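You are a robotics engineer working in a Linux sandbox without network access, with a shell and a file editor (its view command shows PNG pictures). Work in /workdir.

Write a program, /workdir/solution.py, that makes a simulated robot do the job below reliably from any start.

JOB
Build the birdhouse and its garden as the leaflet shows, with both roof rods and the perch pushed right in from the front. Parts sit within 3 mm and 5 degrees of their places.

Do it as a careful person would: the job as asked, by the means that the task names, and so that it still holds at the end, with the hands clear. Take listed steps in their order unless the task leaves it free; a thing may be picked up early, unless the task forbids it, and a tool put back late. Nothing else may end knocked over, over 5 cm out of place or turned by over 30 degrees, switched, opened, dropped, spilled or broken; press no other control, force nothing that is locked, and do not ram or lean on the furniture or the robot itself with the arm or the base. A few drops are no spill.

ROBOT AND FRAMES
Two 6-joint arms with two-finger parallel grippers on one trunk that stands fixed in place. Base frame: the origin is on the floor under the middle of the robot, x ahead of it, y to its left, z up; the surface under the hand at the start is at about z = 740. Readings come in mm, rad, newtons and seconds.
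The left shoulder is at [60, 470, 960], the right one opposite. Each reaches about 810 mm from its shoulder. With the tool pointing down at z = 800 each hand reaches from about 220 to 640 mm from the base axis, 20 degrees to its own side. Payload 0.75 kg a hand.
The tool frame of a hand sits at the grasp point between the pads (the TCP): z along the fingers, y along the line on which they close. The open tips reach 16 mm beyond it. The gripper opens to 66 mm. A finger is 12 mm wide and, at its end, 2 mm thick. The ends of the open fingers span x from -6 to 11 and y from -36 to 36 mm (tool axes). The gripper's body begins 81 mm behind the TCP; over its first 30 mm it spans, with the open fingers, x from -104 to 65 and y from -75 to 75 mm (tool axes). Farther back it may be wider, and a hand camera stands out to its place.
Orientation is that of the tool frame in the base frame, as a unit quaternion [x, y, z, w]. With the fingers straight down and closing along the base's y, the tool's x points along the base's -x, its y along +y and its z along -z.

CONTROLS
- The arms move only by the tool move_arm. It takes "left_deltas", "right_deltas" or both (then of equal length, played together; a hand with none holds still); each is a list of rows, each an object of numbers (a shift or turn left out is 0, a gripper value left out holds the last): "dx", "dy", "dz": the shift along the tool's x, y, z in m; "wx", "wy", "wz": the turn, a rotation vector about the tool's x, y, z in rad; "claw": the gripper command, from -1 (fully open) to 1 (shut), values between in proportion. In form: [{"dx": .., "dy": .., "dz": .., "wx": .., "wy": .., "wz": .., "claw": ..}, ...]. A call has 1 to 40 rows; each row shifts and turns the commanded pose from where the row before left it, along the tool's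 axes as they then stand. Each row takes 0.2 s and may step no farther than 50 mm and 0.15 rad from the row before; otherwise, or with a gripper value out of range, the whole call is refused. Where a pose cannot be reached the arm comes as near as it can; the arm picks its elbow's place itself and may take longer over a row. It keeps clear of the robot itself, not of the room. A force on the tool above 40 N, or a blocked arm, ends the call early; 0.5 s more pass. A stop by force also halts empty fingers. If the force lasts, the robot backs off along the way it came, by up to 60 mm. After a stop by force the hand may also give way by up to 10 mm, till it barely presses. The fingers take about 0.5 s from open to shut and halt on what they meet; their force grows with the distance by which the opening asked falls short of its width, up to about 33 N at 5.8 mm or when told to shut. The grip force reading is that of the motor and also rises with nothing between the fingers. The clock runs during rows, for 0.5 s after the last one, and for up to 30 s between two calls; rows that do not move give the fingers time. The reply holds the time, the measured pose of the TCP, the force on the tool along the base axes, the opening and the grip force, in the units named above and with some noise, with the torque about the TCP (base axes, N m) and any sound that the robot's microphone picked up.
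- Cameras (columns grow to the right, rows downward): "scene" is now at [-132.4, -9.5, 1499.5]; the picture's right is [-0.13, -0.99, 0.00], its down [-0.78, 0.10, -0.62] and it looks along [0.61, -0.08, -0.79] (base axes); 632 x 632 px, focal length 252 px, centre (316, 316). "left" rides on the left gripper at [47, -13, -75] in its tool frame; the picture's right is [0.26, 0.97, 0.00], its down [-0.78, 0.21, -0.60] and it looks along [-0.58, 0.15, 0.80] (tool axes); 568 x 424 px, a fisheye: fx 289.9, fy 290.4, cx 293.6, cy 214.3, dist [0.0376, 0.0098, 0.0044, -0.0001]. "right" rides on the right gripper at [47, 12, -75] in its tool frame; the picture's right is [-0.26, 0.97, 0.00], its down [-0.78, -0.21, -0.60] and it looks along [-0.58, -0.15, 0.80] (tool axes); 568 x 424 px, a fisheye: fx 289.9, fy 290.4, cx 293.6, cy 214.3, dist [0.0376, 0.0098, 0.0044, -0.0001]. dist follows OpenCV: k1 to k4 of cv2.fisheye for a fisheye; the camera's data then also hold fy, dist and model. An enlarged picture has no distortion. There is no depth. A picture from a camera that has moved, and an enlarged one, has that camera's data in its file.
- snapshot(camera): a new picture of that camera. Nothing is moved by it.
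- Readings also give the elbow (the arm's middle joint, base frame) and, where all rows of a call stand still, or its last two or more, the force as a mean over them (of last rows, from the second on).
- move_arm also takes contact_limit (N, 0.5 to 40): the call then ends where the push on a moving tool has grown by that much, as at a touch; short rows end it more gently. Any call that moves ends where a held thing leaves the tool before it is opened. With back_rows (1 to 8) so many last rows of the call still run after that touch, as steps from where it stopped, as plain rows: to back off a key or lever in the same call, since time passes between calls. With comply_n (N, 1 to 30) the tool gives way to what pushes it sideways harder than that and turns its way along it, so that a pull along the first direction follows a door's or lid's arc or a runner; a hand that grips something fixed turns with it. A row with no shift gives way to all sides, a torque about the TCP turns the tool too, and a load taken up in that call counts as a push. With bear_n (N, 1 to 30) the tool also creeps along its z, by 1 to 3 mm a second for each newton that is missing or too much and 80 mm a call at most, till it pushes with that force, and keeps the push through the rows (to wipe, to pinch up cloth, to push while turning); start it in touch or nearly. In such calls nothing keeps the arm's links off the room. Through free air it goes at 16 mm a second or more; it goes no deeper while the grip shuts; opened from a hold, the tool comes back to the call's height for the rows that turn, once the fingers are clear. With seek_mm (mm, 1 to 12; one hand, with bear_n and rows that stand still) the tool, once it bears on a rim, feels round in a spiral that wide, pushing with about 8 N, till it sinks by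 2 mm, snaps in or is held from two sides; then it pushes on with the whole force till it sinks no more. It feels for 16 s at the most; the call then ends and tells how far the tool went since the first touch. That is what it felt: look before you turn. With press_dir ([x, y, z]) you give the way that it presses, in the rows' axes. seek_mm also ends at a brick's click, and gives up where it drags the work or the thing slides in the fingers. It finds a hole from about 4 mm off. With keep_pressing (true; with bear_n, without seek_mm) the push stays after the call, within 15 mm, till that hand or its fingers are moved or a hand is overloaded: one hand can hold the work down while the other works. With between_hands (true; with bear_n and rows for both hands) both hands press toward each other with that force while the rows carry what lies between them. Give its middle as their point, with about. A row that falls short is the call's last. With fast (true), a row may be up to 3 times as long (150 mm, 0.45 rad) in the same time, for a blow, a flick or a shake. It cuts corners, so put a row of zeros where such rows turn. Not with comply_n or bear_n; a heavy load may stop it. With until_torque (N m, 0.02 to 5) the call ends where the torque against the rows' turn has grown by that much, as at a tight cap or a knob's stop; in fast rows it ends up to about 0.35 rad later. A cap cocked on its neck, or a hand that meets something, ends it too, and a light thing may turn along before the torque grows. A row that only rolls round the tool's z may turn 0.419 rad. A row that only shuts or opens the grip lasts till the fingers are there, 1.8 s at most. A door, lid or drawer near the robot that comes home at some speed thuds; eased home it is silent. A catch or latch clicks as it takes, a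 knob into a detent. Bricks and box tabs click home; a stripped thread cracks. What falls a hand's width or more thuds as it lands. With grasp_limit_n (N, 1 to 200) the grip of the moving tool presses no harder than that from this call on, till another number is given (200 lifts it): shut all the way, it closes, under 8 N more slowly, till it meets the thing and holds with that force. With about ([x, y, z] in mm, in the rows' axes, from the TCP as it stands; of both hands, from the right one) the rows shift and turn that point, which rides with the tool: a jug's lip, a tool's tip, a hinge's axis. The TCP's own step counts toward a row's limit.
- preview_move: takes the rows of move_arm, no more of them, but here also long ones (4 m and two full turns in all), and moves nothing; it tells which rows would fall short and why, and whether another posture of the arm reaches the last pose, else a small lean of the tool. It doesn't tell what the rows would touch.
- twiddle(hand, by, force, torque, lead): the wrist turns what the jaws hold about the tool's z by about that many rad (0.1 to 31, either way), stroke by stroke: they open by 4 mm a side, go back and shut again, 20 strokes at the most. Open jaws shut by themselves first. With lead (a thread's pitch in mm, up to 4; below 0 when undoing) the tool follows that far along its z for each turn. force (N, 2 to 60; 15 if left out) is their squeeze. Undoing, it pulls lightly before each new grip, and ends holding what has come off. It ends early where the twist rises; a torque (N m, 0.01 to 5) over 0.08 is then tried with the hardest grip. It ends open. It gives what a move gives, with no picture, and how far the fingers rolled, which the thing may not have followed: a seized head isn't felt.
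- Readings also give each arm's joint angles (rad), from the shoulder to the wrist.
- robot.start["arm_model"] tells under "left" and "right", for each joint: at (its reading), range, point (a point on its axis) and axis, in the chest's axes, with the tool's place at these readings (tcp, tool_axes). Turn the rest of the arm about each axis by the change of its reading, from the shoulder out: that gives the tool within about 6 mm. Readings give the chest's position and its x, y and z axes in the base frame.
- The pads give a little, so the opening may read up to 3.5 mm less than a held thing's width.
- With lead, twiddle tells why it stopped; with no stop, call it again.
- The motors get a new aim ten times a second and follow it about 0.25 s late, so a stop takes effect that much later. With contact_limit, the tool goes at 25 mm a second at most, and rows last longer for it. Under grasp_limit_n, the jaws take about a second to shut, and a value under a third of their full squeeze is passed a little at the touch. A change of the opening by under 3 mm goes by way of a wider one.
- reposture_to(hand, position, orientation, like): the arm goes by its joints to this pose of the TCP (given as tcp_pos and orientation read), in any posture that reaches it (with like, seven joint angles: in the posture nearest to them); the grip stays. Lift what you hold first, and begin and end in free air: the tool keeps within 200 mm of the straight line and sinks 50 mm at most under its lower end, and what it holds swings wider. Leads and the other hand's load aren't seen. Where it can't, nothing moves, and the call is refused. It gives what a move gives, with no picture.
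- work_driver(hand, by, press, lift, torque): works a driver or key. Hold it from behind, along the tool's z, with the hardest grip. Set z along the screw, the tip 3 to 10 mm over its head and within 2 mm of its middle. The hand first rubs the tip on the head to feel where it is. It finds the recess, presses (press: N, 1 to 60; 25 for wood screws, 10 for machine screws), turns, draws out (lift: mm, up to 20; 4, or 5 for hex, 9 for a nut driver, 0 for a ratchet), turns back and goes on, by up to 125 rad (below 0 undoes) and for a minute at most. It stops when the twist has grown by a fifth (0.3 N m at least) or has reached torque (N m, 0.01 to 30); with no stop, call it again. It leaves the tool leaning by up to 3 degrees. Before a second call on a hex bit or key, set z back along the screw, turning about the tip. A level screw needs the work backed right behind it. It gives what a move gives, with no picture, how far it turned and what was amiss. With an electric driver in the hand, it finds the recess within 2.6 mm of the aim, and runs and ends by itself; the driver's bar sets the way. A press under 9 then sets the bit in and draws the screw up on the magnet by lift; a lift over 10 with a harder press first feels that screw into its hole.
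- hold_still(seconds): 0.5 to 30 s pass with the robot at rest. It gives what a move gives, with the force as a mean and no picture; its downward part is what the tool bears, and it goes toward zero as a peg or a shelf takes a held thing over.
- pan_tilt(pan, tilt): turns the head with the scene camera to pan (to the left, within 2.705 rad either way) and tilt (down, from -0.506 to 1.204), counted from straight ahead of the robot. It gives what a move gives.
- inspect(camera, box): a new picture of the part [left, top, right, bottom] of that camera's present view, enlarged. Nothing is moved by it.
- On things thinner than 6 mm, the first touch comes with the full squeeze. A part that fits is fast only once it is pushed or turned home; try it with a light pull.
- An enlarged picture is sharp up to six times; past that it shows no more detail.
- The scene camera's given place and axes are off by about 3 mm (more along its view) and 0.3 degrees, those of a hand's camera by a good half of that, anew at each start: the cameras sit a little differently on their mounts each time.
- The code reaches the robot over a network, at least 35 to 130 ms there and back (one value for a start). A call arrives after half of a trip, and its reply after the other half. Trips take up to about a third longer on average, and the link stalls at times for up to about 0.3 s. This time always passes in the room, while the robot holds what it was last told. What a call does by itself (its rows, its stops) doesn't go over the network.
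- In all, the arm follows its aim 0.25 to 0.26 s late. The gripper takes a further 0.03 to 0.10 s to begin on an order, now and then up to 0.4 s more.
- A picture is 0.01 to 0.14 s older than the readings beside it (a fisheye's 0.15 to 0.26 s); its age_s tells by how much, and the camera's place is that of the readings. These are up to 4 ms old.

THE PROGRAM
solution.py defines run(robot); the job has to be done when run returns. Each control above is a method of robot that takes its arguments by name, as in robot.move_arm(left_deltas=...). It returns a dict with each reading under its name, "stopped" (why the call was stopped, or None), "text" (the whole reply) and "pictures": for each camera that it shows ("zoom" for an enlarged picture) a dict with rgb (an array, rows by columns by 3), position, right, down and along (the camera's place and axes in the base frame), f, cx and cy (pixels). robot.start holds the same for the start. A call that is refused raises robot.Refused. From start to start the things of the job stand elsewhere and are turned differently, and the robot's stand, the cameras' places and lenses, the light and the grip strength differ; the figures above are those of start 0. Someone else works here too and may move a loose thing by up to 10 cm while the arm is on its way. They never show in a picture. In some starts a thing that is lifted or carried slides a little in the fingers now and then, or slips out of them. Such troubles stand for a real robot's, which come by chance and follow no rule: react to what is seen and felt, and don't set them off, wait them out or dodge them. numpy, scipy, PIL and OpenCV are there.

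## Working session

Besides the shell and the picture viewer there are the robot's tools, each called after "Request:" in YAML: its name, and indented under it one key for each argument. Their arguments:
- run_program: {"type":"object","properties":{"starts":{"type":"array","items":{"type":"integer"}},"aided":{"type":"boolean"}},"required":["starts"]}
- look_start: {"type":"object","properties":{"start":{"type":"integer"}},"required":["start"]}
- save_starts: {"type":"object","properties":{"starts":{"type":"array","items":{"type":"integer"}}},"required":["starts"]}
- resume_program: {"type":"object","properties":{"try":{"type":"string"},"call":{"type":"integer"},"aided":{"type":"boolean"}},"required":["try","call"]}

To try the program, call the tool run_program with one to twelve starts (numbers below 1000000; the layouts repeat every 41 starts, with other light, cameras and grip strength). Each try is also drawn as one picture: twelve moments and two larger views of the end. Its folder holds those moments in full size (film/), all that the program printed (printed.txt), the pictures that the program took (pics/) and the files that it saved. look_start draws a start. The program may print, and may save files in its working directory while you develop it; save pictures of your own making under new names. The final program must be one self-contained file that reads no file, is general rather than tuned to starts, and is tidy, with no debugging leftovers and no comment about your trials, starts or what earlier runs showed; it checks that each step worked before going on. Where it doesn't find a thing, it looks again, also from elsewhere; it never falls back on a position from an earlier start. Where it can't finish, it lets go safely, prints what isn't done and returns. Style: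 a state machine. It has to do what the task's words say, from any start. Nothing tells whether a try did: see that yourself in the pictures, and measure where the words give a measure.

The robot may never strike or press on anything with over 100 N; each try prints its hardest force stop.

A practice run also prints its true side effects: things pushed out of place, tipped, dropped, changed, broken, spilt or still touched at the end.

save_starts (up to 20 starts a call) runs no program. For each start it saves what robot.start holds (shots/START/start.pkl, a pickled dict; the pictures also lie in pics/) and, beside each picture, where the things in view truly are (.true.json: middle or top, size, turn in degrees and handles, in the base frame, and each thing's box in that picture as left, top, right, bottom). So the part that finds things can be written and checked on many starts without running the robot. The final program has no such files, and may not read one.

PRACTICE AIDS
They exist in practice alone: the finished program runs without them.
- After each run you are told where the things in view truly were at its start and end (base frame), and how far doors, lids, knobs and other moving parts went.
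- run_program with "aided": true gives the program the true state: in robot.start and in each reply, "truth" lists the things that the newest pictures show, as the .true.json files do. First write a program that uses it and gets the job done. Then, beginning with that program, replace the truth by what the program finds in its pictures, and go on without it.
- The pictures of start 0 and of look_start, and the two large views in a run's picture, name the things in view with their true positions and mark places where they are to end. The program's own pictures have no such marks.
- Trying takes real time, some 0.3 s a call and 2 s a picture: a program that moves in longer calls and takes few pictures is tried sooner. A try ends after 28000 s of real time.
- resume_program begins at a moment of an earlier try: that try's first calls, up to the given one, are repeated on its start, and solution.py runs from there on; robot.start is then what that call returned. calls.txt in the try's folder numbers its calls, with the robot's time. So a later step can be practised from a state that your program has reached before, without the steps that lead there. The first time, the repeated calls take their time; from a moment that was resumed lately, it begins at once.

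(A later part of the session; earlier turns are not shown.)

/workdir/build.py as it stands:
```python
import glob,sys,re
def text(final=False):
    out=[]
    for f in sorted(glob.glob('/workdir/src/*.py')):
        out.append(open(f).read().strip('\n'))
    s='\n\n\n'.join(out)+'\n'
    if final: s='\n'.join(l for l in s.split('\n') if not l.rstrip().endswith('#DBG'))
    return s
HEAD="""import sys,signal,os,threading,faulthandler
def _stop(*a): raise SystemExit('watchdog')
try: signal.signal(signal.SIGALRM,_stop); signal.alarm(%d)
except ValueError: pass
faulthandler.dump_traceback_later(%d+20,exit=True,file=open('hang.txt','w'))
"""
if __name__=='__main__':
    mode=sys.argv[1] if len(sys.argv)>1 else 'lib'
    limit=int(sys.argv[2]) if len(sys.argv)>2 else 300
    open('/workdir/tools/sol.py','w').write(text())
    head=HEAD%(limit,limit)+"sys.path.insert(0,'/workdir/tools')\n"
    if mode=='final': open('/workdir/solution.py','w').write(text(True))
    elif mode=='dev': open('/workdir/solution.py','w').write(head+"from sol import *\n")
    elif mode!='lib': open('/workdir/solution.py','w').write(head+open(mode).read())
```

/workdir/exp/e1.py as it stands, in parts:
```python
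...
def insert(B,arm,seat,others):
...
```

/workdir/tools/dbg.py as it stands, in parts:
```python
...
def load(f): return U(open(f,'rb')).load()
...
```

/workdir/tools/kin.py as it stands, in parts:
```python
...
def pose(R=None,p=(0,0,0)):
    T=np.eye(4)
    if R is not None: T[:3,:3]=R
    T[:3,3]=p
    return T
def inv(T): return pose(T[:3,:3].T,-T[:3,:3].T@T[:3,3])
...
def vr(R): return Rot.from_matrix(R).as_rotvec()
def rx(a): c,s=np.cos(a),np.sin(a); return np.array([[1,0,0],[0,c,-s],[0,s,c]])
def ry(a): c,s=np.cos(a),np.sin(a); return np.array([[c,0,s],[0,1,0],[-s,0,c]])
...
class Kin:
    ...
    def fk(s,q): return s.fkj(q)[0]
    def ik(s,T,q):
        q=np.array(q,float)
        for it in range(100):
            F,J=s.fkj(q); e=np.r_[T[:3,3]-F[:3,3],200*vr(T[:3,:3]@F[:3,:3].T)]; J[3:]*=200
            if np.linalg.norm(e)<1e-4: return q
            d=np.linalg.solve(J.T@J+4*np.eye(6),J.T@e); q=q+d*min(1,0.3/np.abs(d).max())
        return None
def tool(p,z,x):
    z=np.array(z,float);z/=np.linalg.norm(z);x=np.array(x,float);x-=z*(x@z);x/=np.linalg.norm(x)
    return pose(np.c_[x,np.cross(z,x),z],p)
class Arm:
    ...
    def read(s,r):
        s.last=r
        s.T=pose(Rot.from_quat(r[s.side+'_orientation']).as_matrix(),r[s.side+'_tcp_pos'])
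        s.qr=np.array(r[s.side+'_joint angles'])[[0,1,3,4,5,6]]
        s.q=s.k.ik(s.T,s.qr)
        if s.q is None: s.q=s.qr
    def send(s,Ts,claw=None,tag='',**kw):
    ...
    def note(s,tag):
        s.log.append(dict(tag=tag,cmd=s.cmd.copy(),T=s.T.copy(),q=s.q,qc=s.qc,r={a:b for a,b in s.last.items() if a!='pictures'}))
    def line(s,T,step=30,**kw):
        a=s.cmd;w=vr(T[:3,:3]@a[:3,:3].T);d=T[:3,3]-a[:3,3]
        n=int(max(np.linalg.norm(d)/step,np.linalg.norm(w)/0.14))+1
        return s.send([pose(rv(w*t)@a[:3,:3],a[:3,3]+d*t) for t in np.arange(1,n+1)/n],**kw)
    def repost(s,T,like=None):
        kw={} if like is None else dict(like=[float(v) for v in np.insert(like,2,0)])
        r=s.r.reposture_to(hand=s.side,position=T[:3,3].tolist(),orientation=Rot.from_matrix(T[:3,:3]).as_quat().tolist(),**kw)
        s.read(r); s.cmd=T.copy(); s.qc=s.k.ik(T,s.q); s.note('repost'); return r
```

```bash
cd /workdir && for r in 007_start6 008_start5 009_start5 010_start6; do echo == $r; ls runs/$r; cat runs/$r/solution.py | cut -c1-220; done; cat tools/kin.py | cut -c1-200
```

```text
== 007_start6
calls.txt
film
film.png
pics
printed.txt
shots.pkl
solution.py
import sys; sys.path.insert(0,'/workdir/tools')
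from cam import *
import pickle
CAL={'left':[-1.04,1.21,-1.38,0.26,4.06,-2.38,1.3,-1.44,-1.15],'right':[-0.68,-0.65,0.69,2.58,-0.86,-1.68,-0.88,-0.99,-0.32]}
def run(robot):
    L=Arm(robot,'left');R=Arm(robot,'right'); out=[]
    def W(A):
        c=CAL[A.side]; return pose(None,[455,0,758])@pose(rz(np.radians(c[8])),[c[6],c[7],0])@pose(None,[-455,0,-758])
    def true(A): return W(A)@A.k.fk(A.q+np.radians(CAL[A.side][:6]))
    def read(A,T): return A.k.fk(A.k.ik(inv(W(A))@T,A.q)-np.radians(CAL[A.side][:6]))
    def go(A,T,n=2,**kw):
        Tr=read(A,T); q=A.k.ik(Tr,A.q); A.line(A.k.fk(q-[0,.015,.008,0,0,0]),step=15,**kw)
        for i in range(n): A.line(A.k.fk(A.qc+(q-A.q)))
    def shot(cam,tag,box=None):
        r=robot.snapshot(camera=cam) if box is None else robot.inspect(camera=cam,box=[float(b) for b in box])
        p=list(r['pictures'].values())[0]
        out.append(dict(tag=tag,cam=cam,pic=p,box=box,left=(L.T,L.q,true(L)),right=(R.T,R.q,true(R)),truth=r.get('truth'),gap=(L.last['left_finger_gap'],R.last['right_finger_gap']))); pickle.dump(out,open('shots.pkl','wb
    S=robot.start['pictures']['scene']
    def sz(P,size,tag):
        u=proj(S,P);h=S['f']*size/2/((np.array(P)-S['position'])@S['along']); shot('scene',tag,[*(u-h),*(u+h)])
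    home=lambda A:tool([300,400*(1 if A is L else -1),1080],[0,0,-1],[-1,0,0])
    for A in(L,R): A.repost(home(A),A.q); A.qh=A.q
    def show(A,tag,d,size):
        sg=1 if A is L else -1
        c=S['position']+430*S['along']; z=sg*S['right']; y=S['along']; x=np.cross(y,z)
        if x[2]>0: x=-x
        T=tool(c-z*d,z,x)
        go(A,tool([300,300*sg,1150],[0.5,-0.5*sg,-0.7],[-0.5,0,-0.5]),0); go(A,T,1); sz(c,size,tag); return T
    for A,tag,p,yaw,d,size in [(R,'ridge',(525,-133,790),3,20,160),(R,'roof',(528,-186,820),3,35,160),(R,'perch',(386,-187,772),99,0,100),(R,'rod',(299,-194,771),99,0,180)]:
        a=np.radians(yaw);x=[-np.cos(a),-np.sin(a),0];p=np.array(p,float)
        go(A,tool(p+[0,0,110],[0,0,-1],x),0,claw=0.0 if tag!='tulip' else -0.6); go(A,tool(p+[0,0,45],[0,0,-1],x)); go(A,tool(p,[0,0,-1],x),3)
        A.send([A.cmd]*4,claw=1); print(tag,A.last[A.side+'_finger_gap'],A.last[A.side+'_finger_force'])
        r=A.line(pose(None,[0,0,35])@A.cmd,step=3); print(r['stopped'],r[A.side+'_wrist_force'])
        go(A,tool(p+[-30,-20,120],[0,0,-1],x),0); shot(A.side,tag+'_hand')
        T=show(A,tag,d,size)
        go(A,T@pose(rz(1.35 if A is L else -1.35)),1); sz((T@[0,0,d,1])[:3],size,tag+'_edge')
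        go(A,home(A),0); go(A,tool([400,-20,860],[0,0,-1],[-1,0,0]),0); A.send([A.cmd]*4,claw=-1); go(A,home(A),0)
    T=show(L,'grip',-60,330)
    for a in (np.pi/2,): go(L,T@pose(rz(a)),1); sz((T@[0,0,-60,1])[:3],330,'grip')
    L.send([L.cmd]*4,claw=1); sz((T@[0,0,-30,1])[:3],160,'grip')
    go(L,T,1); sz((T@[0,0,-30,1])[:3],160,'grip')
== 008_start5
calls.txt
film
film.png
pics
printed.txt
solution.py
import sys; sys.path.insert(0,'/workdir/tools')
from kin import *
import pickle
def run(robot):
    A=Arm(robot,'right')
    T=tool([400,-100,900],[0.2,0.3,-1],[-1,0,0])
    r=A.repost(T,A.q)
    q0=A.qc.copy(); rng=np.random.default_rng(0)
    w=np.array([3,14,9,6,6,4])*1e-3
    V={'plain':[0,0],
       'fix3':[3,3,0,0],'fix5':[5,5,2.5,0,0],'fix-3':[-3,-3,0,0],
       'd1_2':[2*(1-i/10)*(-1)**i for i in range(11)],
       'd1_4':[4*(1-i/12)*(-1)**i for i in range(13)],
       'd1_7':[7*(1-i/20)*(-1)**i for i in range(21)],
       'd2_2':[2*(1-(i//2)/8)*(-1)**(i//2) for i in range(17)],
       'd2_3':[3*(1-(i//2)/6)*(-1)**(i//2) for i in range(13)]}
    for k,v in V.items():
        for i in range(11):
            q=q0+rng.normal(size=6)*0.002
            A.send([A.k.fk(q+a*w*[1,1,-1,1,1,1]) for a in v],tag=k)
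    pickle.dump(A.log,open('log.pkl','wb'))
== 009_start5
calls.txt
film
film.png
log.pkl
pics
printed.txt
solution.py
import sys; sys.path.insert(0,'/workdir/tools')
from kin import *
import pickle
def run(robot):
    A=Arm(robot,'right')
    T=tool([400,-100,900],[0.2,0.3,-1],[-1,0,0])
    r=A.repost(T,A.q)
    q0=A.qc.copy(); rng=np.random.default_rng(0)
    w=np.array([3,14,9,6,6,4])*1e-3
    V={'plain':[0,0],
       'fix3':[3,3,0,0],'fix5':[5,5,2.5,0,0],'fix-3':[-3,-3,0,0],
       'd1_2':[2*(1-i/10)*(-1)**i for i in range(11)],
       'd1_4':[4*(1-i/12)*(-1)**i for i in range(13)],
       'd1_1.3':[1.3*(1-i/20)*(-1)**i for i in range(10)]+[0],'d1_1':[1*(-1)**i for i in range(6)]+[0],
       'd2_2':[2*(1-(i//2)/8)*(-1)**(i//2) for i in range(17)],
       'd2_3':[3*(1-(i//2)/6)*(-1)**(i//2) for i in range(13)]}
    for k,v in V.items():
        for i in range(11):
            q=q0+rng.normal(size=6)*0.002
            A.send([A.k.fk(q+a*w*[1,1,-1,1,1,1]) for a in v],tag=k)
        pickle.dump(A.log,open('log.pkl','wb'))
== 010_start6
calls.txt
film
film.png
pics
printed.txt
solution.py
import sys; sys.path.insert(0,'/workdir/tools')
from cam import *
import pickle
def run(robot):
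    A=Arm(robot,'right'); L=Arm(robot,'left'); out=[]
    L.repost(tool([250,450,1050],[0,0,-1],[-1,0,0]),L.q); A.repost(tool([250,-450,1050],[0,0,-1],[-1,0,0]),A.q)
    S=robot.start['pictures']['scene']
    def shot(cam,tag,box=None):
        r=robot.snapshot(camera=cam) if box is None else robot.inspect(camera=cam,box=[float(b) for b in box])
        p=list(r['pictures'].values())[0]
        out.append(dict(tag=tag,cam=cam,pic=p,box=box,left=(L.T,L.q),right=(A.T,A.q),truth=r.get('truth'))); return p
    def sz(P,size,tag):
        u=proj(S,P);h=S['f']*size/2/((np.array(P)-S['position'])@S['along']); shot('scene',tag,[*(u-h),*(u+h)])
    sz([480,40,760],1150,'all');sz([344,-191,755],190,'rest');sz([527,-186,780],240,'roof');sz([499,333,800],290,'wall');sz([292,209,755],240,'garden');sz([731,-48,873],520,'leaf');sz([457,7,750],290,'floor')
    for p,z,x in(((350,-190,830),(0,0,-1),(-1,0,0)),((350,-300,815),(0,1,-0.7),(0,0,1)),((260,-190,815),(1,0.2,-0.8),(0,0,1))):
        A.repost(tool(p,z,x),A.q); c=shot('right','h'); u=np.clip(proj(c,[350,-191,765]),[150,150],[418,274]); shot('right','hz',[*(u-150),*(u+150)])
    shot('scene','arm',[250,150,632,532])
    pickle.dump(out,open('shots.pkl','wb'))
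    T=tool([400,-100,920],[0.2,0.3,-1],[-1,0,0])
    r=A.repost(T,A.q)
    w=np.array([3,14,-9,6,6,4])*1e-3
    for k,d in dict(same=np.zeros(6),x=[.2,0,0,0,0,0],z=[0,0,.2,0,0,0],wx=[0,0,0,.0015,0,0],wz=[0,0,0,0,0,.0015]).items():
        for i in range(16 if k!='same' else 6):
            e=np.array(d)*i; q=A.k.ik(pose(rv(e[3:])@T[:3,:3],T[:3,3]+e[:3]),A.q)
            A.send([A.k.fk(q+a*w) for a in (3,3,0,0)],tag=k)
        pickle.dump(A.log,open('log.pkl','wb'))
import numpy as np
from scipy.spatial.transform import Rotation as Rot
def pose(R=None,p=(0,0,0)):
    T=np.eye(4)
    if R is not None: T[:3,:3]=R
    T[:3,3]=p
    return T
def inv(T): return pose(T[:3,:3].T,-T[:3,:3].T@T[:3,3])
def rv(v): return Rot.from_rotvec(v).as_matrix()
def vr(R): return Rot.from_matrix(R).as_rotvec()
def rx(a): c,s=np.cos(a),np.sin(a); return np.array([[1,0,0],[0,c,-s],[0,s,c]])
def ry(a): c,s=np.cos(a),np.sin(a); return np.array([[c,0,s],[0,1,0],[-s,0,c]])
def rz(a): c,s=np.cos(a),np.sin(a); return np.array([[c,-s,0],[s,c,0],[0,0,1]])
class Kin:
    def __init__(s,m,chest):
        k=[0,1,3,4,5,6]
        s.at=np.array(m['at'])[k]; s.rng=np.array(m['range'])[k]
        s.pt=np.array(m['point'])[k]+chest; s.ax=np.array(m['axis'])[k]; s.ax/=np.linalg.norm(s.ax,axis=1)[:,None]
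        s.T0=pose(Rot.from_matrix(np.array(m['tool_axes']).T).as_matrix(),np.array(m['tcp'])+chest)
    def fkj(s,q):
        M=np.eye(4);P=[];A=[]
        for i in range(6):
            P.append(M[:3,:3]@s.pt[i]+M[:3,3]);A.append(M[:3,:3]@s.ax[i])
            R=rv(s.ax[i]*(q[i]-s.at[i])); M=M@pose(R,s.pt[i]-R@s.pt[i])
        T=M@s.T0;P=np.array(P);A=np.array(A)
        return T,np.vstack([np.cross(A,T[:3,3]-P).T,A.T])
    def fk(s,q): return s.fkj(q)[0]
    def ik(s,T,q):
        q=np.array(q,float)
        for it in range(100):
            F,J=s.fkj(q); e=np.r_[T[:3,3]-F[:3,3],200*vr(T[:3,:3]@F[:3,:3].T)]; J[3:]*=200
            if np.linalg.norm(e)<1e-4: return q
            d=np.linalg.solve(J.T@J+4*np.eye(6),J.T@e); q=q+d*min(1,0.3/np.abs(d).max())
        return None
def tool(p,z,x):
    z=np.array(z,float);z/=np.linalg.norm(z);x=np.array(x,float);x-=z*(x@z);x/=np.linalg.norm(x)
    return pose(np.c_[x,np.cross(z,x),z],p)
class Arm:
    def __init__(s,robot,side):
        s.r=robot;s.side=side;s.k=Kin(robot.start['arm_model'][side],np.array([0,0,960.]))
        s.read(robot.start); s.cmd=s.T.copy(); s.qc=s.k.ik(s.cmd,s.q); s.log=[]
    def read(s,r):
        s.last=r
        s.T=pose(Rot.from_quat(r[s.side+'_orientation']).as_matrix(),r[s.side+'_tcp_pos'])
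        s.qr=np.array(r[s.side+'_joint angles'])[[0,1,3,4,5,6]]
        s.q=s.k.ik(s.T,s.qr)
        if s.q is None: s.q=s.qr
    def send(s,Ts,claw=None,tag='',**kw):
        for i in range(0,len(Ts),40):
            rows=[]
            for T in Ts[i:i+40]:
                D=inv(s.cmd)@T; s.cmd=T
                row=dict(zip(['dx','dy','dz','wx','wy','wz'],map(float,np.r_[D[:3,3]/1000,vr(D[:3,:3])])))
                if claw is not None: row['claw']=claw
                rows.append(row)
            r=s.r.move_arm(**{s.side+'_deltas':rows},**kw); s.read(r)
        s.qc=s.k.ik(s.cmd,s.q); s.note(tag)
        return r
    def note(s,tag):
        s.log.append(dict(tag=tag,cmd=s.cmd.copy(),T=s.T.copy(),q=s.q,qc=s.qc,r={a:b for a,b in s.last.items() if a!='pictures'}))
    def line(s,T,step=30,**kw):
        a=s.cmd;w=vr(T[:3,:3]@a[:3,:3].T);d=T[:3,3]-a[:3,3]
        n=int(max(np.linalg.norm(d)/step,np.linalg.norm(w)/0.14))+1
        return s.send([pose(rv(w*t)@a[:3,:3],a[:3,3]+d*t) for t in np.arange(1,n+1)/n],**kw)
    def repost(s,T,like=None):
        kw={} if like is None else dict(like=[float(v) for v in np.insert(like,2,0)])
        r=s.r.reposture_to(hand=s.side,position=T[:3,3].tolist(),orientation=Rot.from_matrix(T[:3,:3]).as_quat().tolist(),**kw)
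        s.read(r); s.cmd=T.copy(); s.qc=s.k.ik(T,s.q); s.note('repost'); return r
```

```bash
cd /workdir && cat > exp/n1.py <<'E'
from kin import *
import pickle,time
def run(robot):
    A=Arm(robot,'right')
    T=tool([440,-30,920],[0.0,0.3,-1],[0,1,0])
    q=A.k.ik(T,A.q)
    A.repost(T,q)
    w=np.array([3,14,-9,6,6,4])*1e-3
    def fixed(T):
        q=A.k.ik(T,A.q); return [A.k.fk(q+a*w) for a in (3,3,1.5,0,0,0)]
    def do(tag,n,f,**kw):
        t=time.time()
        for i in range(n): r=A.send(f(i),tag=tag,**kw)
        pickle.dump(A.log,open('log.pkl','wb')); open('log.txt','a').write('%s %.1f\n%s\n'%(tag,(time.time()-t)/n,r['text']))
    do('zero',10,lambda i:[T]*3)
    for i in range(4): A.read(robot.hold_still(seconds=1.0)); A.note('hold')
    do('tinyx',14,lambda i:[T@pose(None,[0.2*i,0,0])]*3)
    do('tinyw',14,lambda i:[T@pose(ry(0.0015*i))]*3)
    do('fixed',14,lambda i:fixed(T))
    do('many',10,lambda i:[T@pose(rx(0.01*(j%2)),[3*(j%2),0,0]) for j in range(24)]+fixed(T))
    do('fast',12,lambda i:fixed(T),fast=True)
    do('comply',12,lambda i:fixed(T),comply_n=30)
    do('limit',10,lambda i:fixed(T),contact_limit=40)
E
python3 build.py exp/n1.py 400
```

```text
(no output)
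```

Request:
run_program:
  starts: [6]

```text
start 6: the program ran to its end; ended at 210 s after 101 calls; force stops 0; side effects: none; picture: runs/015_start6/film.png
truly, at the start (base frame, mm): birdhouse floor middle [457.0, 7.0, 749.0], turned -91.0 degrees; plain gable middle [501.0, 414.0, 818.0], turned -1.0 degrees; entrance gable middle [500.0, 357.0, 818.0], turned -1.0 degrees; side wall middle [498.0, 306.0, 796.0], turned -1.0 degrees; roof panel middle [528.0, -186.0, 787.0], turned 178.0 degrees; side wall middle [497.0, 252.0, 796.0], turned -1.0 degrees; roof panel middle [531.0, -240.0, 787.0], turned 178.0 degrees; ridge board middle [525.0, -133.0, 771.0], turned 3.0 degrees; picket fence middle [294.0, 184.0, 770.0], turned 5.0 degrees; wooden tulip middle [485.0, 151.0, 767.0], turned -179.0 degrees; picket fence middle [299.0, 135.0, 770.0], turned 5.0 degrees; wooden tulip middle [324.0, 384.0, 767.0], turned 61.0 degrees; roof rod middle [344.0, -187.0, 765.0], turned 9.0 degrees; roof rod middle [299.0, -194.0, 765.0], turned 9.0 degrees; perch middle [388.0, -181.0, 765.0], turned 9.0 degrees; garden holder middle [292.0, 209.0, 747.0], turned -85.0 degrees
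truly, at the end (base frame, mm): birdhouse floor middle [457.0, 7.0, 749.0], turned -91.0 degrees; plain gable middle [501.0, 414.0, 818.0], turned -1.0 degrees; entrance gable middle [500.0, 357.0, 818.0], turned -1.0 degrees; side wall middle [498.0, 306.0, 796.0], turned -1.0 degrees; roof panel middle [528.0, -186.0, 787.0], turned 178.0 degrees; side wall middle [497.0, 252.0, 796.0], turned -1.0 degrees; roof panel middle [531.0, -240.0, 787.0], turned 178.0 degrees; ridge board middle [525.0, -133.0, 771.0], turned 3.0 degrees; picket fence middle [294.0, 184.0, 770.0], turned 5.0 degrees; wooden tulip middle [485.0, 151.0, 767.0], turned -179.0 degrees; picket fence middle [299.0, 135.0, 770.0], turned 5.0 degrees; wooden tulip middle [324.0, 384.0, 767.0], turned 61.0 degrees; roof rod middle [344.0, -187.0, 765.0], turned 9.0 degrees; roof rod middle [299.0, -194.0, 765.0], turned 9.0 degrees; perch middle [388.0, -181.0, 765.0], turned 9.0 degrees; roof holder middle [528.0, -186.0, 749.0], turned -87.0 degrees
```

```bash
cd /workdir && grep -v "^left\|^chest\|^head" runs/015_start6/log.txt | head -14; grep -E "^[a-z]+ [0-9.]+$" runs/015_start6/log.txt | tr '\n' ' '; cat > exp/m2.py <<'E'
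import sys;sys.path.insert(0,'/workdir/tools')
from kin import *
import pickle
np.set_printoptions(precision=1,suppress=True,linewidth=200,sign=' ',floatmode='fixed')
L=pickle.load(open(sys.argv[1],'rb'))
T0=L[0]['cmd']
for l in L:
    D=inv(T0)@l['T'];r=l['r']
    F=T0[:3,:3].T@np.array(r.get('right_mean force',r['right_wrist_force']))
    print('%-7s'%l['tag'],'%5.1f'%r['clock'],D[:3,3],vr(D[:3,:3])*1000,'F',F,'dq',(l['q']-L[0]['qc'])*1000)
E
python3 exp/m2.py runs/015_start6/log.pkl
```

```text
zero 1.8
clock: 13.2
right_tcp_pos: [438.0, -33.3, 910.6]
right_orientation: [0.701, 0.701, 0.089, -0.1]
right_wrist_force: [-5.7, -5.5, 0.5]
right_mean force: [-5.96, -6.26, 0.32]
right_ft_torque: [-0.17, 0.0, 0.08]
right_finger_gap: 65.9
right_finger_force: 0.0
right_joint angles: [0.789, 0.726, 0.0, 0.984, 0.211, 1.255, 2.309]
right_elbow: [232.0, -295.5, 1146.4]
right joints allow a turn about the tool's z of: [0.698, -5.236]
tinyx 1.5
clock: 35.5
zero 1.8 tinyx 1.5 tinyw 1.5 fixed 2.5 many 7.0 fast 1.7 comply 1.6 limit 2.3 repost    1.7 [-7.4 -2.9  8.2] [ 19.6 -27.7   2.9] F [-11.4 -10.4  -2.7] dq [-0.5 10.5  9.7 -6.1 13.6  0.2]
zero      2.8 [-7.0 -2.7  8.0] [ 18.4 -26.1   1.3] F [-10.6 -10.9  -2.5] dq [-0.5 10.2  9.4 -5.7 12.1 -1.3]
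zero      4.0 [-6.8 -2.6  8.0] [ 18.4 -26.1   1.3] F [ -9.9 -10.0  -2.4] dq [-0.4 11.1  7.5 -5.8 13.1 -0.9]
zero      5.1 [-6.7 -2.6  8.2] [ 16.8 -24.9   2.5] F [-9.3 -9.0 -2.6] dq [-0.1  9.8 10.7 -5.9  9.2  0.1]
zero      6.3 [-6.5 -2.5  8.2] [ 16.8 -24.9   2.5] F [-8.5 -8.6 -2.1] dq [ 0.0 10.7  8.7 -6.0 10.2  0.5]
zero      7.5 [-6.4 -2.4  8.2] [ 16.8 -24.9   2.5] F [-7.6 -8.2 -2.3] dq [ 0.0 11.3  7.6 -6.1 10.7  0.6]
zero      8.6 [-6.3 -2.3  8.1] [ 16.8 -24.9   2.5] F [-7.1 -7.7 -2.2] dq [ 0.0 11.9  6.2 -6.1 11.5  0.8]
zero      9.8 [-6.2 -2.2  8.2] [ 16.8 -22.1   2.5] F [-7.0 -6.8 -2.4] dq [-0.7 10.9  8.5 -3.7  8.5 -0.9]
zero     10.9 [-6.1 -2.1  8.0] [ 16.8 -22.1   2.5] F [-6.6 -6.7 -2.4] dq [-0.7 11.4  6.9 -3.8  9.5 -0.7]
zero     12.1 [-6.0 -2.1  8.0] [ 16.8 -22.1   2.5] F [-6.0 -6.0 -2.0] dq [-0.6 11.7  6.3 -3.9  9.8 -0.5]
zero     13.2 [-5.9 -2.0  8.1] [ 15.4 -23.5   2.3] F [-5.9 -6.0 -2.1] dq [ 0.2 12.3  5.0 -6.1 10.2  0.9]
hold     14.8 [-5.8 -1.9  8.2] [ 15.4 -23.5   2.3] F [-5.3 -5.4 -1.8] dq [ 0.2 13.0  4.0 -6.1 10.5  0.9]
hold     16.3 [-5.7 -1.8  8.2] [ 15.4 -23.5   2.3] F [-4.6 -5.3 -1.7] dq [ 0.2 13.7  2.9 -6.2 11.0  1.0]
hold     17.9 [-5.6 -1.8  8.3] [ 15.4 -20.7   2.3] F [-4.5 -4.5 -1.6] dq [-0.4 12.4  6.0 -3.8  7.4 -0.7]
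hold     19.4 [-5.6 -1.7  8.3] [ 15.4 -20.7   2.3] F [-4.0 -4.2 -1.6] dq [-0.5 12.7  5.4 -3.8  7.7 -0.7]
tinyx    20.6 [-5.6 -1.7  8.5] [ 15.4 -20.7   2.3] F [-3.8 -4.0 -1.5] dq [-0.4 13.1  5.1 -3.8  7.6 -0.6]
tinyx    21.7 [-5.5 -1.7  8.4] [ 15.4 -20.7   2.3] F [-5.8 -5.8 -1.6] dq [-0.4 13.0  4.8 -3.8  7.9 -0.5]
tinyx    22.9 [-5.1 -1.3  8.3] [ 13.8 -19.1   3.5] F [-7.4 -7.2 -1.8] dq [-0.4 13.5  3.6 -3.7  6.4  0.8]
tinyx    24.0 [-5.0 -1.3  8.4] [ 13.8 -19.1   3.5] F [-2.5 -2.9 -2.1] dq [-0.3 13.9  3.2 -3.8  6.4  0.9]
tinyx    25.2 [-5.1 -1.2  8.5] [ 13.8 -19.1   3.5] F [-2.6 -2.4 -2.0] dq [-0.4 14.3  2.8 -3.7  6.4  0.8]
tinyx    26.3 [-5.0 -1.2  8.7] [ 13.8 -19.1   3.5] F [-2.2 -2.4 -2.0] dq [-0.3 14.7  2.7 -3.7  6.1  0.9]
tinyx    27.5 [-4.9 -1.1  8.7] [ 13.8 -19.1   3.5] F [-11.1 -10.8  -1.6] dq [-0.3 15.3  1.3 -3.8  6.9  1.0]
tinyx    28.6 [-4.8 -1.0  8.6] [ 13.8 -19.1   3.5] F [-10.4 -10.2  -1.9] dq [-0.3 15.9 -0.1 -3.8  7.7  1.2]
tinyx    29.8 [-4.7 -1.0  8.6] [ 13.8 -19.1   3.5] F [-9.8 -9.2 -1.2] dq [-0.1 16.2 -0.7 -3.9  7.9  1.4]
tinyx    30.9 [-4.3 -0.9  8.5] [ 13.8 -19.1   3.5] F [-9.0 -9.0 -1.4] dq [ 0.1 17.4 -3.6 -4.0  9.5  2.0]
tinyx    32.1 [-4.2 -0.8  8.5] [ 13.8 -19.1   3.5] F [-8.0 -8.3 -1.7] dq [ 0.1 18.1 -4.7 -4.1 10.0  2.2]
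tinyx    33.2 [-4.0 -1.0  8.6] [ 12.4 -17.7   3.2] F [-8.5 -8.1 -1.4] dq [ 0.6 16.3 -1.3 -4.0  6.3  2.1]
tinyx    34.4 [-3.4 -0.7  8.4] [ 12.4 -17.7   3.2] F [-11.8 -11.1  -1.6] dq [ 0.9 18.7 -7.0 -4.2  9.4  3.1]
tinyx    35.5 [-3.3 -0.7  8.3] [ 12.4 -17.7   3.2] F [-11.9 -11.6  -1.7] dq [ 1.0 19.0 -7.8 -4.3  9.9  3.4]
tinyw    36.7 [-3.4 -0.7  8.5] [ 12.4 -17.7   3.2] F [ 1.7  0.6 -1.5] dq [ 1.0 19.1 -7.4 -4.3  9.4  3.2]
tinyw    37.8 [-3.5 -0.7  8.6] [ 12.4 -17.7   3.2] F [ 2.8  2.1 -1.4] dq [ 0.9 18.9 -6.3 -4.2  8.6  2.9]
tinyw    39.0 [-4.3 -1.1  9.5] [ 13.8 -19.1   3.5] F [ 7.1  6.2 -0.7] dq [ 0.8 18.3 -2.2 -4.0  7.1  2.2]
tinyw    40.1 [-4.3 -1.7 12.2] [ 15.2 -12.1   3.7] F [ 8.0  7.4  0.0] dq [ 0.5 17.5  9.4  3.3 -7.0 -2.4]
tinyw    41.3 [-4.4 -1.7 12.3] [ 13.8 -13.5   3.5] F [ 7.5  7.1  0.2] dq [ 1.1 17.2 10.3  1.1 -7.9 -1.5]
tinyw    42.4 [-4.7 -1.8 12.5] [ 13.8 -13.5   3.5] F [ 8.6  7.6  0.3] dq [ 0.9 16.4 12.5  1.2 -9.2 -1.9]
tinyw    43.6 [-4.8 -1.8 12.5] [ 16.6 -13.5   3.9] F [ 7.6  7.5  0.3] dq [ 0.1 17.9 10.0  3.3 -6.0 -2.8]
tinyw    44.7 [-4.8 -1.9 12.5] [ 16.6 -13.5   3.9] F [ 7.1  6.6  0.3] dq [ 0.2 17.5 10.4  3.3 -6.0 -2.7]
tinyw    45.9 [-4.2 -2.3 13.8] [18.2 -9.1  2.7] F [ 8.5  8.4  0.5] dq [  0.4  18.4  13.4   8.1 -11.6  -6.2]
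tinyw    47.0 [-6.4 -3.1 15.8] [ 21.0 -11.9   3.1] F [ 9.6  9.1  1.3] dq [ -0.6  16.3  25.4   8.9 -17.1  -9.0]
tinyw    48.2 [-6.5 -3.0 15.7] [ 20.6 -11.9   5.9] F [ 4.1  4.5  1.6] dq [ -0.7  16.0  25.7   8.7 -17.4  -6.2]
tinyw    49.3 [-6.5 -3.0 15.6] [ 20.6 -11.9   5.9] F [ 4.2  3.8  1.7] dq [ -0.7  15.9  25.5   8.6 -17.1  -6.2]
tinyw    50.5 [-6.4 -3.0 15.5] [ 20.6 -11.9   5.9] F [ 3.8  3.6  1.2] dq [ -0.7  15.9  25.3   8.6 -16.8  -6.1]
tinyw    51.6 [-6.4 -3.0 15.4] [ 20.6 -11.9   5.9] F [ 3.7  3.5  1.8] dq [ -0.7  15.8  25.1   8.6 -16.5  -6.0]
fixed    53.4 [-8.4 -3.4 21.9] [ 29.0 -26.3   7.1] F [ 14.0  14.6   4.8] dq [ 1.2 33.2 13.7  3.4 -7.0 -2.4]
fixed    55.1 [-8.5 -4.3 20.5] [ 30.8 -30.5   4.5] F [ 14.0  14.5   5.0] dq [ 2.3 31.4 12.0  0.8  0.5 -2.3]
fixed    56.9 [-8.2 -4.2 22.0] [ 34.6 -29.1   7.9] F [ 8.1  8.8  3.9] dq [ 1.7 36.6  7.2  4.8  2.0 -0.9]
fixed    58.7 [-8.3 -2.1 21.2] [ 29.2 -26.1   5.7] F [ 13.9  14.2   4.6] dq [-0.8 36.2  5.8  3.6 -1.7 -4.8]
fixed    60.4 [-8.0 -2.5 21.4] [ 33.6 -27.7   4.9] F [ 13.8  14.3   4.5] dq [-0.5 40.1 -1.2  5.2  5.5 -5.2]
fixed    62.2 [-8.2 -2.2 20.7] [ 30.4 -27.7   7.3] F [ 14.0  14.7   4.7] dq [-0.6 37.2  2.0  3.0  2.9 -2.3]
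fixed    63.9 [-8.9 -3.6 20.6] [ 27.6 -27.7   6.9] F [ 13.7  14.5   4.8] dq [ 1.0 28.8 17.8  1.3 -6.7 -2.0]
fixed    65.7 [-9.1 -3.2 19.9] [ 31.8 -26.3   7.5] F [ 13.9  14.6   4.6] dq [-1.5 30.2 13.5  5.5 -1.2 -4.6]
fixed    67.4 [-9.1 -2.2 20.7] [ 30.4 -24.9   7.3] F [ 12.2  13.2   5.2] dq [-2.5 32.9 11.5  5.9 -3.6 -6.1]
fixed    69.2 [-7.7 -2.1 21.0] [ 33.6 -24.9   4.9] F [ 13.2  13.7   4.7] dq [-1.6 39.7 -1.6  7.5  4.7 -6.8]
fixed    70.9 [-8.1 -1.9 20.3] [ 29.0 -26.3   7.1] F [ 14.3  15.0   4.6] dq [-1.0 36.2  2.9  3.1  1.2 -2.8]
fixed    72.7 [-7.6 -1.7 21.5] [ 31.8 -26.3   7.5] F [ 14.2  14.7   4.6] dq [-1.0 42.0 -4.4  5.0  4.7 -2.7]
fixed    74.6 [-8.2 -1.8 22.3] [ 36.0 -27.7   8.1] F [  9.5  10.4   5.2] dq [-2.1 44.6 -6.3  7.1  8.3 -4.0]
fixed    76.3 [-7.9 -1.2 19.4] [ 27.6 -24.9   6.9] F [ 10.1  10.8   4.6] dq [-2.0 35.7  0.9  3.2  1.8 -3.5]
many     82.9 [-7.8 -2.1 20.1] [ 31.6 -26.1   8.9] F [ 13.8  13.7   4.5] dq [-1.2 37.5 -0.6  5.0  5.1 -1.4]
many     89.5 [-7.8 -2.6 20.9] [ 30.8 -27.7   4.5] F [ 14.0  15.0   4.4] dq [ 0.3 37.6  1.7  3.1  2.9 -4.2]
many     96.0 [-7.4 -2.1 21.1] [ 30.0 -27.7  10.1] F [ 11.2  11.6   5.4] dq [ 0.5 40.3 -3.2  2.4  4.5  2.3]
many    102.6 [-8.9 -2.8 20.0] [ 29.2 -26.1   5.7] F [ 13.9  14.6   4.9] dq [-1.1 30.4 13.2  3.8 -3.2 -5.4]
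many    109.1 [-8.2 -2.2 20.2] [ 31.2 -24.9   1.7] F [ 14.1  14.8   4.8] dq [ -1.8  35.1   4.7   5.9   1.3 -10.0]
many    115.7 [-8.3 -2.6 20.5] [ 25.8 -26.3   9.5] F [ 13.7  14.1   5.0] dq [ 0.5 31.4 12.3  1.0 -6.0  0.8]
many    122.3 [-8.2 -1.1 20.2] [ 33.8 -24.7   3.5] F [ 13.6  14.7   4.6] dq [ -3.9  40.3  -4.6   7.9   7.7 -10.1]
many    128.8 [-8.5 -1.3 19.8] [ 30.4 -24.9   7.3] F [ 14.2  15.0   4.9] dq [-3.3 36.0  2.2  5.5  2.7 -5.4]
many    135.4 [-7.9 -1.0 20.2] [ 29.0 -23.5   7.1] F [ 14.1  14.9   5.0] dq [-2.8 37.6  0.0  5.5  1.0 -5.0]
many    141.9 [-9.4 -0.1 19.6] [ 26.4 -23.3   5.3] F [ 13.7  14.1   4.2] dq [-5.4 33.5  7.2  4.5 -3.4 -9.6]
fast    143.7 [-8.3 -2.4 20.0] [ 29.2 -26.1   5.7] F [ 13.1  14.2   4.5] dq [-0.8 33.4  6.9  3.5 -0.1 -4.4]
fast    145.5 [-8.2 -1.9 19.8] [ 33.2 -24.9   7.7] F [ 14.4  14.7   4.5] dq [-2.8 36.7  0.5  7.4  5.6 -5.0]
fast    147.2 [-9.0 -1.4 22.4] [ 34.4 -23.3   9.3] F [  9.2  10.3   5.4] dq [-4.2 40.2  3.5 10.2 -0.6 -7.0]
fast    149.0 [-8.8 -1.1 19.4] [ 32.0 -23.3   6.1] F [ 13.8  14.5   4.8] dq [-4.9 35.2  2.8  8.1  3.2 -9.0]
fast    150.7 [-9.1 -2.4 19.7] [ 32.0 -23.3   6.1] F [ 13.6  14.4   4.1] dq [-3.3 31.0 11.9  8.2 -1.8 -8.5]
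fast    152.5 [-8.1 -1.7 19.8] [ 30.4 -24.9   7.3] F [ 12.0  12.7   4.4] dq [-2.2 35.9  2.0  5.3  2.7 -4.3]
fast    154.2 [-7.9 -0.8 20.2] [ 33.2 -24.9   7.7] F [ 13.6  14.3   4.6] dq [-3.7 41.8 -7.9  7.3  8.9 -5.2]
fast    156.0 [-7.3 -1.3 20.1] [ 27.8 -21.9   5.5] F [ 14.3  14.1   4.7] dq [-1.7 36.7  1.0  5.7 -1.2 -5.6]
fast    157.8 [-9.4 -0.4 19.7] [ 30.4 -24.9   7.3] F [ 11.1  12.0   4.9] dq [-5.5 36.4  2.0  5.9  2.9 -7.7]
fast    159.5 [-8.9 -1.5 20.3] [ 30.4 -24.9   7.3] F [ 12.7  13.6   4.7] dq [-3.3 35.1  5.8  5.7 -0.0 -6.1]
fast    161.3 [-9.0 -1.6 19.3] [ 33.4 -21.9   6.3] F [ 14.2  14.5   4.6] dq [ -5.2  33.1   7.1  10.4   1.4 -10.3]
fast    163.0 [-9.7 -0.2 21.8] [ 33.0 -21.9   9.1] F [ 7.8  8.4  5.5] dq [-6.8 39.6  3.9 10.7 -1.8 -9.8]
comply  164.8 [-9.6 -0.4 20.4] [ 31.0 -21.9   3.1] F [ 14.0  15.0   4.7] dq [ -6.4  35.6   6.3   9.0  -1.9 -14.6]
comply  166.5 [-8.9 -0.8 20.1] [ 31.0 -21.9   3.1] F [ 13.2  14.3   4.9] dq [ -5.2  35.6   4.8   8.7  -0.6 -13.0]
comply  168.3 [-9.3 -0.2 20.3] [ 30.8 -22.1   4.5] F [ 13.0  14.0   5.0] dq [ -6.3  36.7   3.6   8.6  -0.4 -12.6]
comply  170.1 [-9.5  0.0 20.2] [ 32.4 -20.5   3.3] F [ 14.1  14.8   5.0] dq [ -7.6  36.9   3.7  11.2  -0.1 -16.0]
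comply  171.8 [-9.7 -0.2 19.8] [ 31.0 -21.9   3.1] F [ 10.9  12.2   5.1] dq [ -7.0  34.9   5.7   9.0  -0.4 -14.9]
comply  173.6 [-8.9 -0.2 20.4] [ 31.0 -21.9   3.1] F [ 14.2  14.7   4.8] dq [ -5.9  38.1   1.2   8.7   0.6 -13.4]
comply  175.3 [-9.1  0.0 20.6] [ 32.4 -20.5   3.3] F [ 11.9  12.9   4.6] dq [ -7.0  38.6   1.1  11.0   0.5 -15.1]
comply  177.1 [-9.3  0.2 20.4] [ 31.0 -19.1   3.1] F [ 13.9  14.2   4.7] dq [ -7.5  36.8   4.3  11.4  -2.7 -16.2]
comply  178.8 [-10.0  -0.2  20.0] [ 32.4 -20.5   3.3] F [ 14.0  15.0   4.6] dq [ -8.0  34.6   7.6  11.4  -1.6 -16.8]
comply  180.6 [-9.0 -0.3 20.2] [ 32.4 -17.7   3.3] F [ 12.6  13.3   4.7] dq [ -7.3  35.7   5.6  13.4  -2.8 -16.6]
comply  182.3 [-9.1  0.2 20.1] [ 32.4 -17.7   3.3] F [ 13.6  14.0   4.8] dq [ -8.0  37.0   3.2  13.5  -1.6 -17.1]
comply  184.1 [-9.5  0.2 20.1] [ 34.2 -19.1   0.7] F [ 12.4  13.3   4.7] dq [ -8.7  37.8   1.8  13.6   1.4 -20.2]
limit   186.6 [-8.6 -0.1 19.3] [ 34.2 -19.1   0.7] F [ 11.4  12.0   4.6] dq [ -7.5  38.1  -1.9  13.2   4.6 -18.2]
limit   189.2 [-7.8 -0.1 19.6] [ 33.2 -20.5  -2.3] F [ 13.9  14.3   4.5] dq [ -5.7  41.2  -7.9  10.8   7.2 -18.1]
limit   191.8 [-8.8 -0.3 18.6] [ 30.4 -20.5  -2.7] F [ 14.6  15.0   4.9] dq [ -6.4  33.9   2.9   9.2   1.7 -19.4]
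limit   194.3 [-9.0  0.1 19.0] [ 29.6 -17.7   2.9] F [ 12.2  13.5   4.9] dq [ -7.6  33.1   6.7  11.4  -3.3 -16.3]
limit   196.9 [-9.9  0.6 19.5] [ 32.6 -17.5   1.9] F [ 14.0  14.7   4.9] dq [-10.0  34.9   5.9  14.1  -1.6 -20.7]
limit   199.4 [-9.2 -0.6 19.4] [ 31.8 -19.1  -2.5] F [ 12.8  13.3   4.5] dq [ -6.9  33.4   7.2  11.7  -1.7 -21.3]
limit   202.0 [-9.3 -0.1 19.5] [ 32.8 -17.7   0.5] F [ 13.6  14.5   5.1] dq [ -8.3  34.7   5.8  13.8  -1.5 -20.3]
limit   204.5 [-9.6 -0.2 18.8] [ 33.2 -17.7  -2.3] F [ 12.4  13.1   4.4] dq [ -8.9  32.6   7.6  14.1  -0.8 -23.7]
limit   207.1 [-9.6  0.9 20.2] [ 31.4 -16.3   0.3] F [ 13.0  13.8   4.9] dq [ -9.7  36.4   5.3  14.2  -4.3 -22.2]
limit   209.6 [-9.6  0.4 20.2] [ 34.2 -19.1   0.7] F [  9.3  10.3   4.7] dq [ -9.0  38.2   1.4  13.7   1.5 -20.6]
```

```bash
cd /workdir && cat > exp/n2.py <<'E'
from kin import *
import pickle,time
def run(robot):
    A=Arm(robot,'right')
    T=tool([440,-30,920],[0.0,0.3,-1],[0,1,0])
    q=A.k.ik(T,A.q)
    A.repost(T,q)
    w=np.array([3,14,-9,6,6,4])*1e-3
    def fixed(T):
        q=A.k.ik(T,A.q); return [A.k.fk(q+a*w) for a in (-3,-3,-1.5,0,0,0)]
    def do(tag,n,f,**kw):
        t=time.time()
        for i in range(n): r=A.send(f(i),tag=tag,**kw)
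        pickle.dump(A.log,open('log.pkl','wb')); open('log.txt','a').write('%s %.1f\n%s\n'%(tag,(time.time()-t)/n,r['text']))
    c=dict(comply_n=30)
    do('zero',4,lambda i:[T]*3,**c)
    do('tinyx',16,lambda i:[T@pose(None,[-0.15*i,0,0])]*3,**c)
    do('tinyb',16,lambda i:[T@pose(None,[-0.15*(14-i),0,0])]*3,**c)
    do('tinyw',10,lambda i:[T@pose(ry(0.001*i))]*3,**c)
    do('fixed',8,lambda i:fixed(T),**c)
    do('ramp',12,lambda i:fixed(T@pose(None,[0.3*i,0,0])),**c)
    T2=tool([400,-200,920],[0.3,0.1,-1],[-1,1,0])
    for i in range(4):
        t=time.time()
        A.line(T2,tag='far',**c); A.line(T,tag='back',**c);open('log.txt','a').write('farc %.1f\n'%(time.time()-t)); A.send(fixed(T),tag='fixed',**c)
    for i in range(2):
        t=time.time()
        A.line(T2,tag='farp'); A.line(T,tag='backp');open('log.txt','a').write('farp %.1f\n'%(time.time()-t)); A.send(fixed(T),tag='fixed',**c)
    pickle.dump(A.log,open('log.pkl','wb'))
E
python3 build.py exp/n2.py 400
```

```text
(no output)
```

Request:
run_program:
  starts: [6]

```text
start 6: the program ran to its end; ended at 124 s after 85 calls; force stops 0; side effects: none; picture: runs/016_start6/film.png
truly, at the start (base frame, mm): birdhouse floor middle [457.0, 7.0, 749.0], turned -91.0 degrees; plain gable middle [501.0, 414.0, 818.0], turned -1.0 degrees; entrance gable middle [500.0, 357.0, 818.0], turned -1.0 degrees; side wall middle [498.0, 306.0, 796.0], turned -1.0 degrees; roof panel middle [528.0, -186.0, 787.0], turned 178.0 degrees; side wall middle [497.0, 252.0, 796.0], turned -1.0 degrees; roof panel middle [531.0, -240.0, 787.0], turned 178.0 degrees; ridge board middle [525.0, -133.0, 771.0], turned 3.0 degrees; picket fence middle [294.0, 184.0, 770.0], turned 5.0 degrees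; wooden tulip middle [485.0, 151.0, 767.0], turned -179.0 degrees; picket fence middle [299.0, 135.0, 770.0], turned 5.0 degrees; wooden tulip middle [324.0, 384.0, 767.0], turned 61.0 degrees; roof rod middle [344.0, -187.0, 765.0], turned 9.0 degrees; roof rod middle [299.0, -194.0, 765.0], turned 9.0 degrees; perch middle [388.0, -181.0, 765.0], turned 9.0 degrees; garden holder middle [292.0, 209.0, 747.0], turned -85.0 degrees
truly, at the end (base frame, mm): birdhouse floor middle [457.0, 7.0, 749.0], turned -91.0 degrees; plain gable middle [501.0, 414.0, 818.0], turned -1.0 degrees; entrance gable middle [500.0, 357.0, 818.0], turned -1.0 degrees; side wall middle [498.0, 306.0, 796.0], turned -1.0 degrees; roof panel middle [528.0, -186.0, 787.0], turned 178.0 degrees; side wall middle [497.0, 252.0, 796.0], turned -1.0 degrees; roof panel middle [531.0, -240.0, 787.0], turned 178.0 degrees; ridge board middle [525.0, -133.0, 771.0], turned 3.0 degrees; picket fence middle [294.0, 184.0, 770.0], turned 5.0 degrees; wooden tulip middle [485.0, 151.0, 767.0], turned -179.0 degrees; picket fence middle [299.0, 135.0, 770.0], turned 5.0 degrees; wooden tulip middle [324.0, 384.0, 767.0], turned 61.0 degrees; roof rod middle [344.0, -187.0, 765.0], turned 9.0 degrees; roof rod middle [299.0, -194.0, 765.0], turned 9.0 degrees; perch middle [388.0, -181.0, 765.0], turned 9.0 degrees; roof holder middle [528.0, -186.0, 749.0], turned -87.0 degrees
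```

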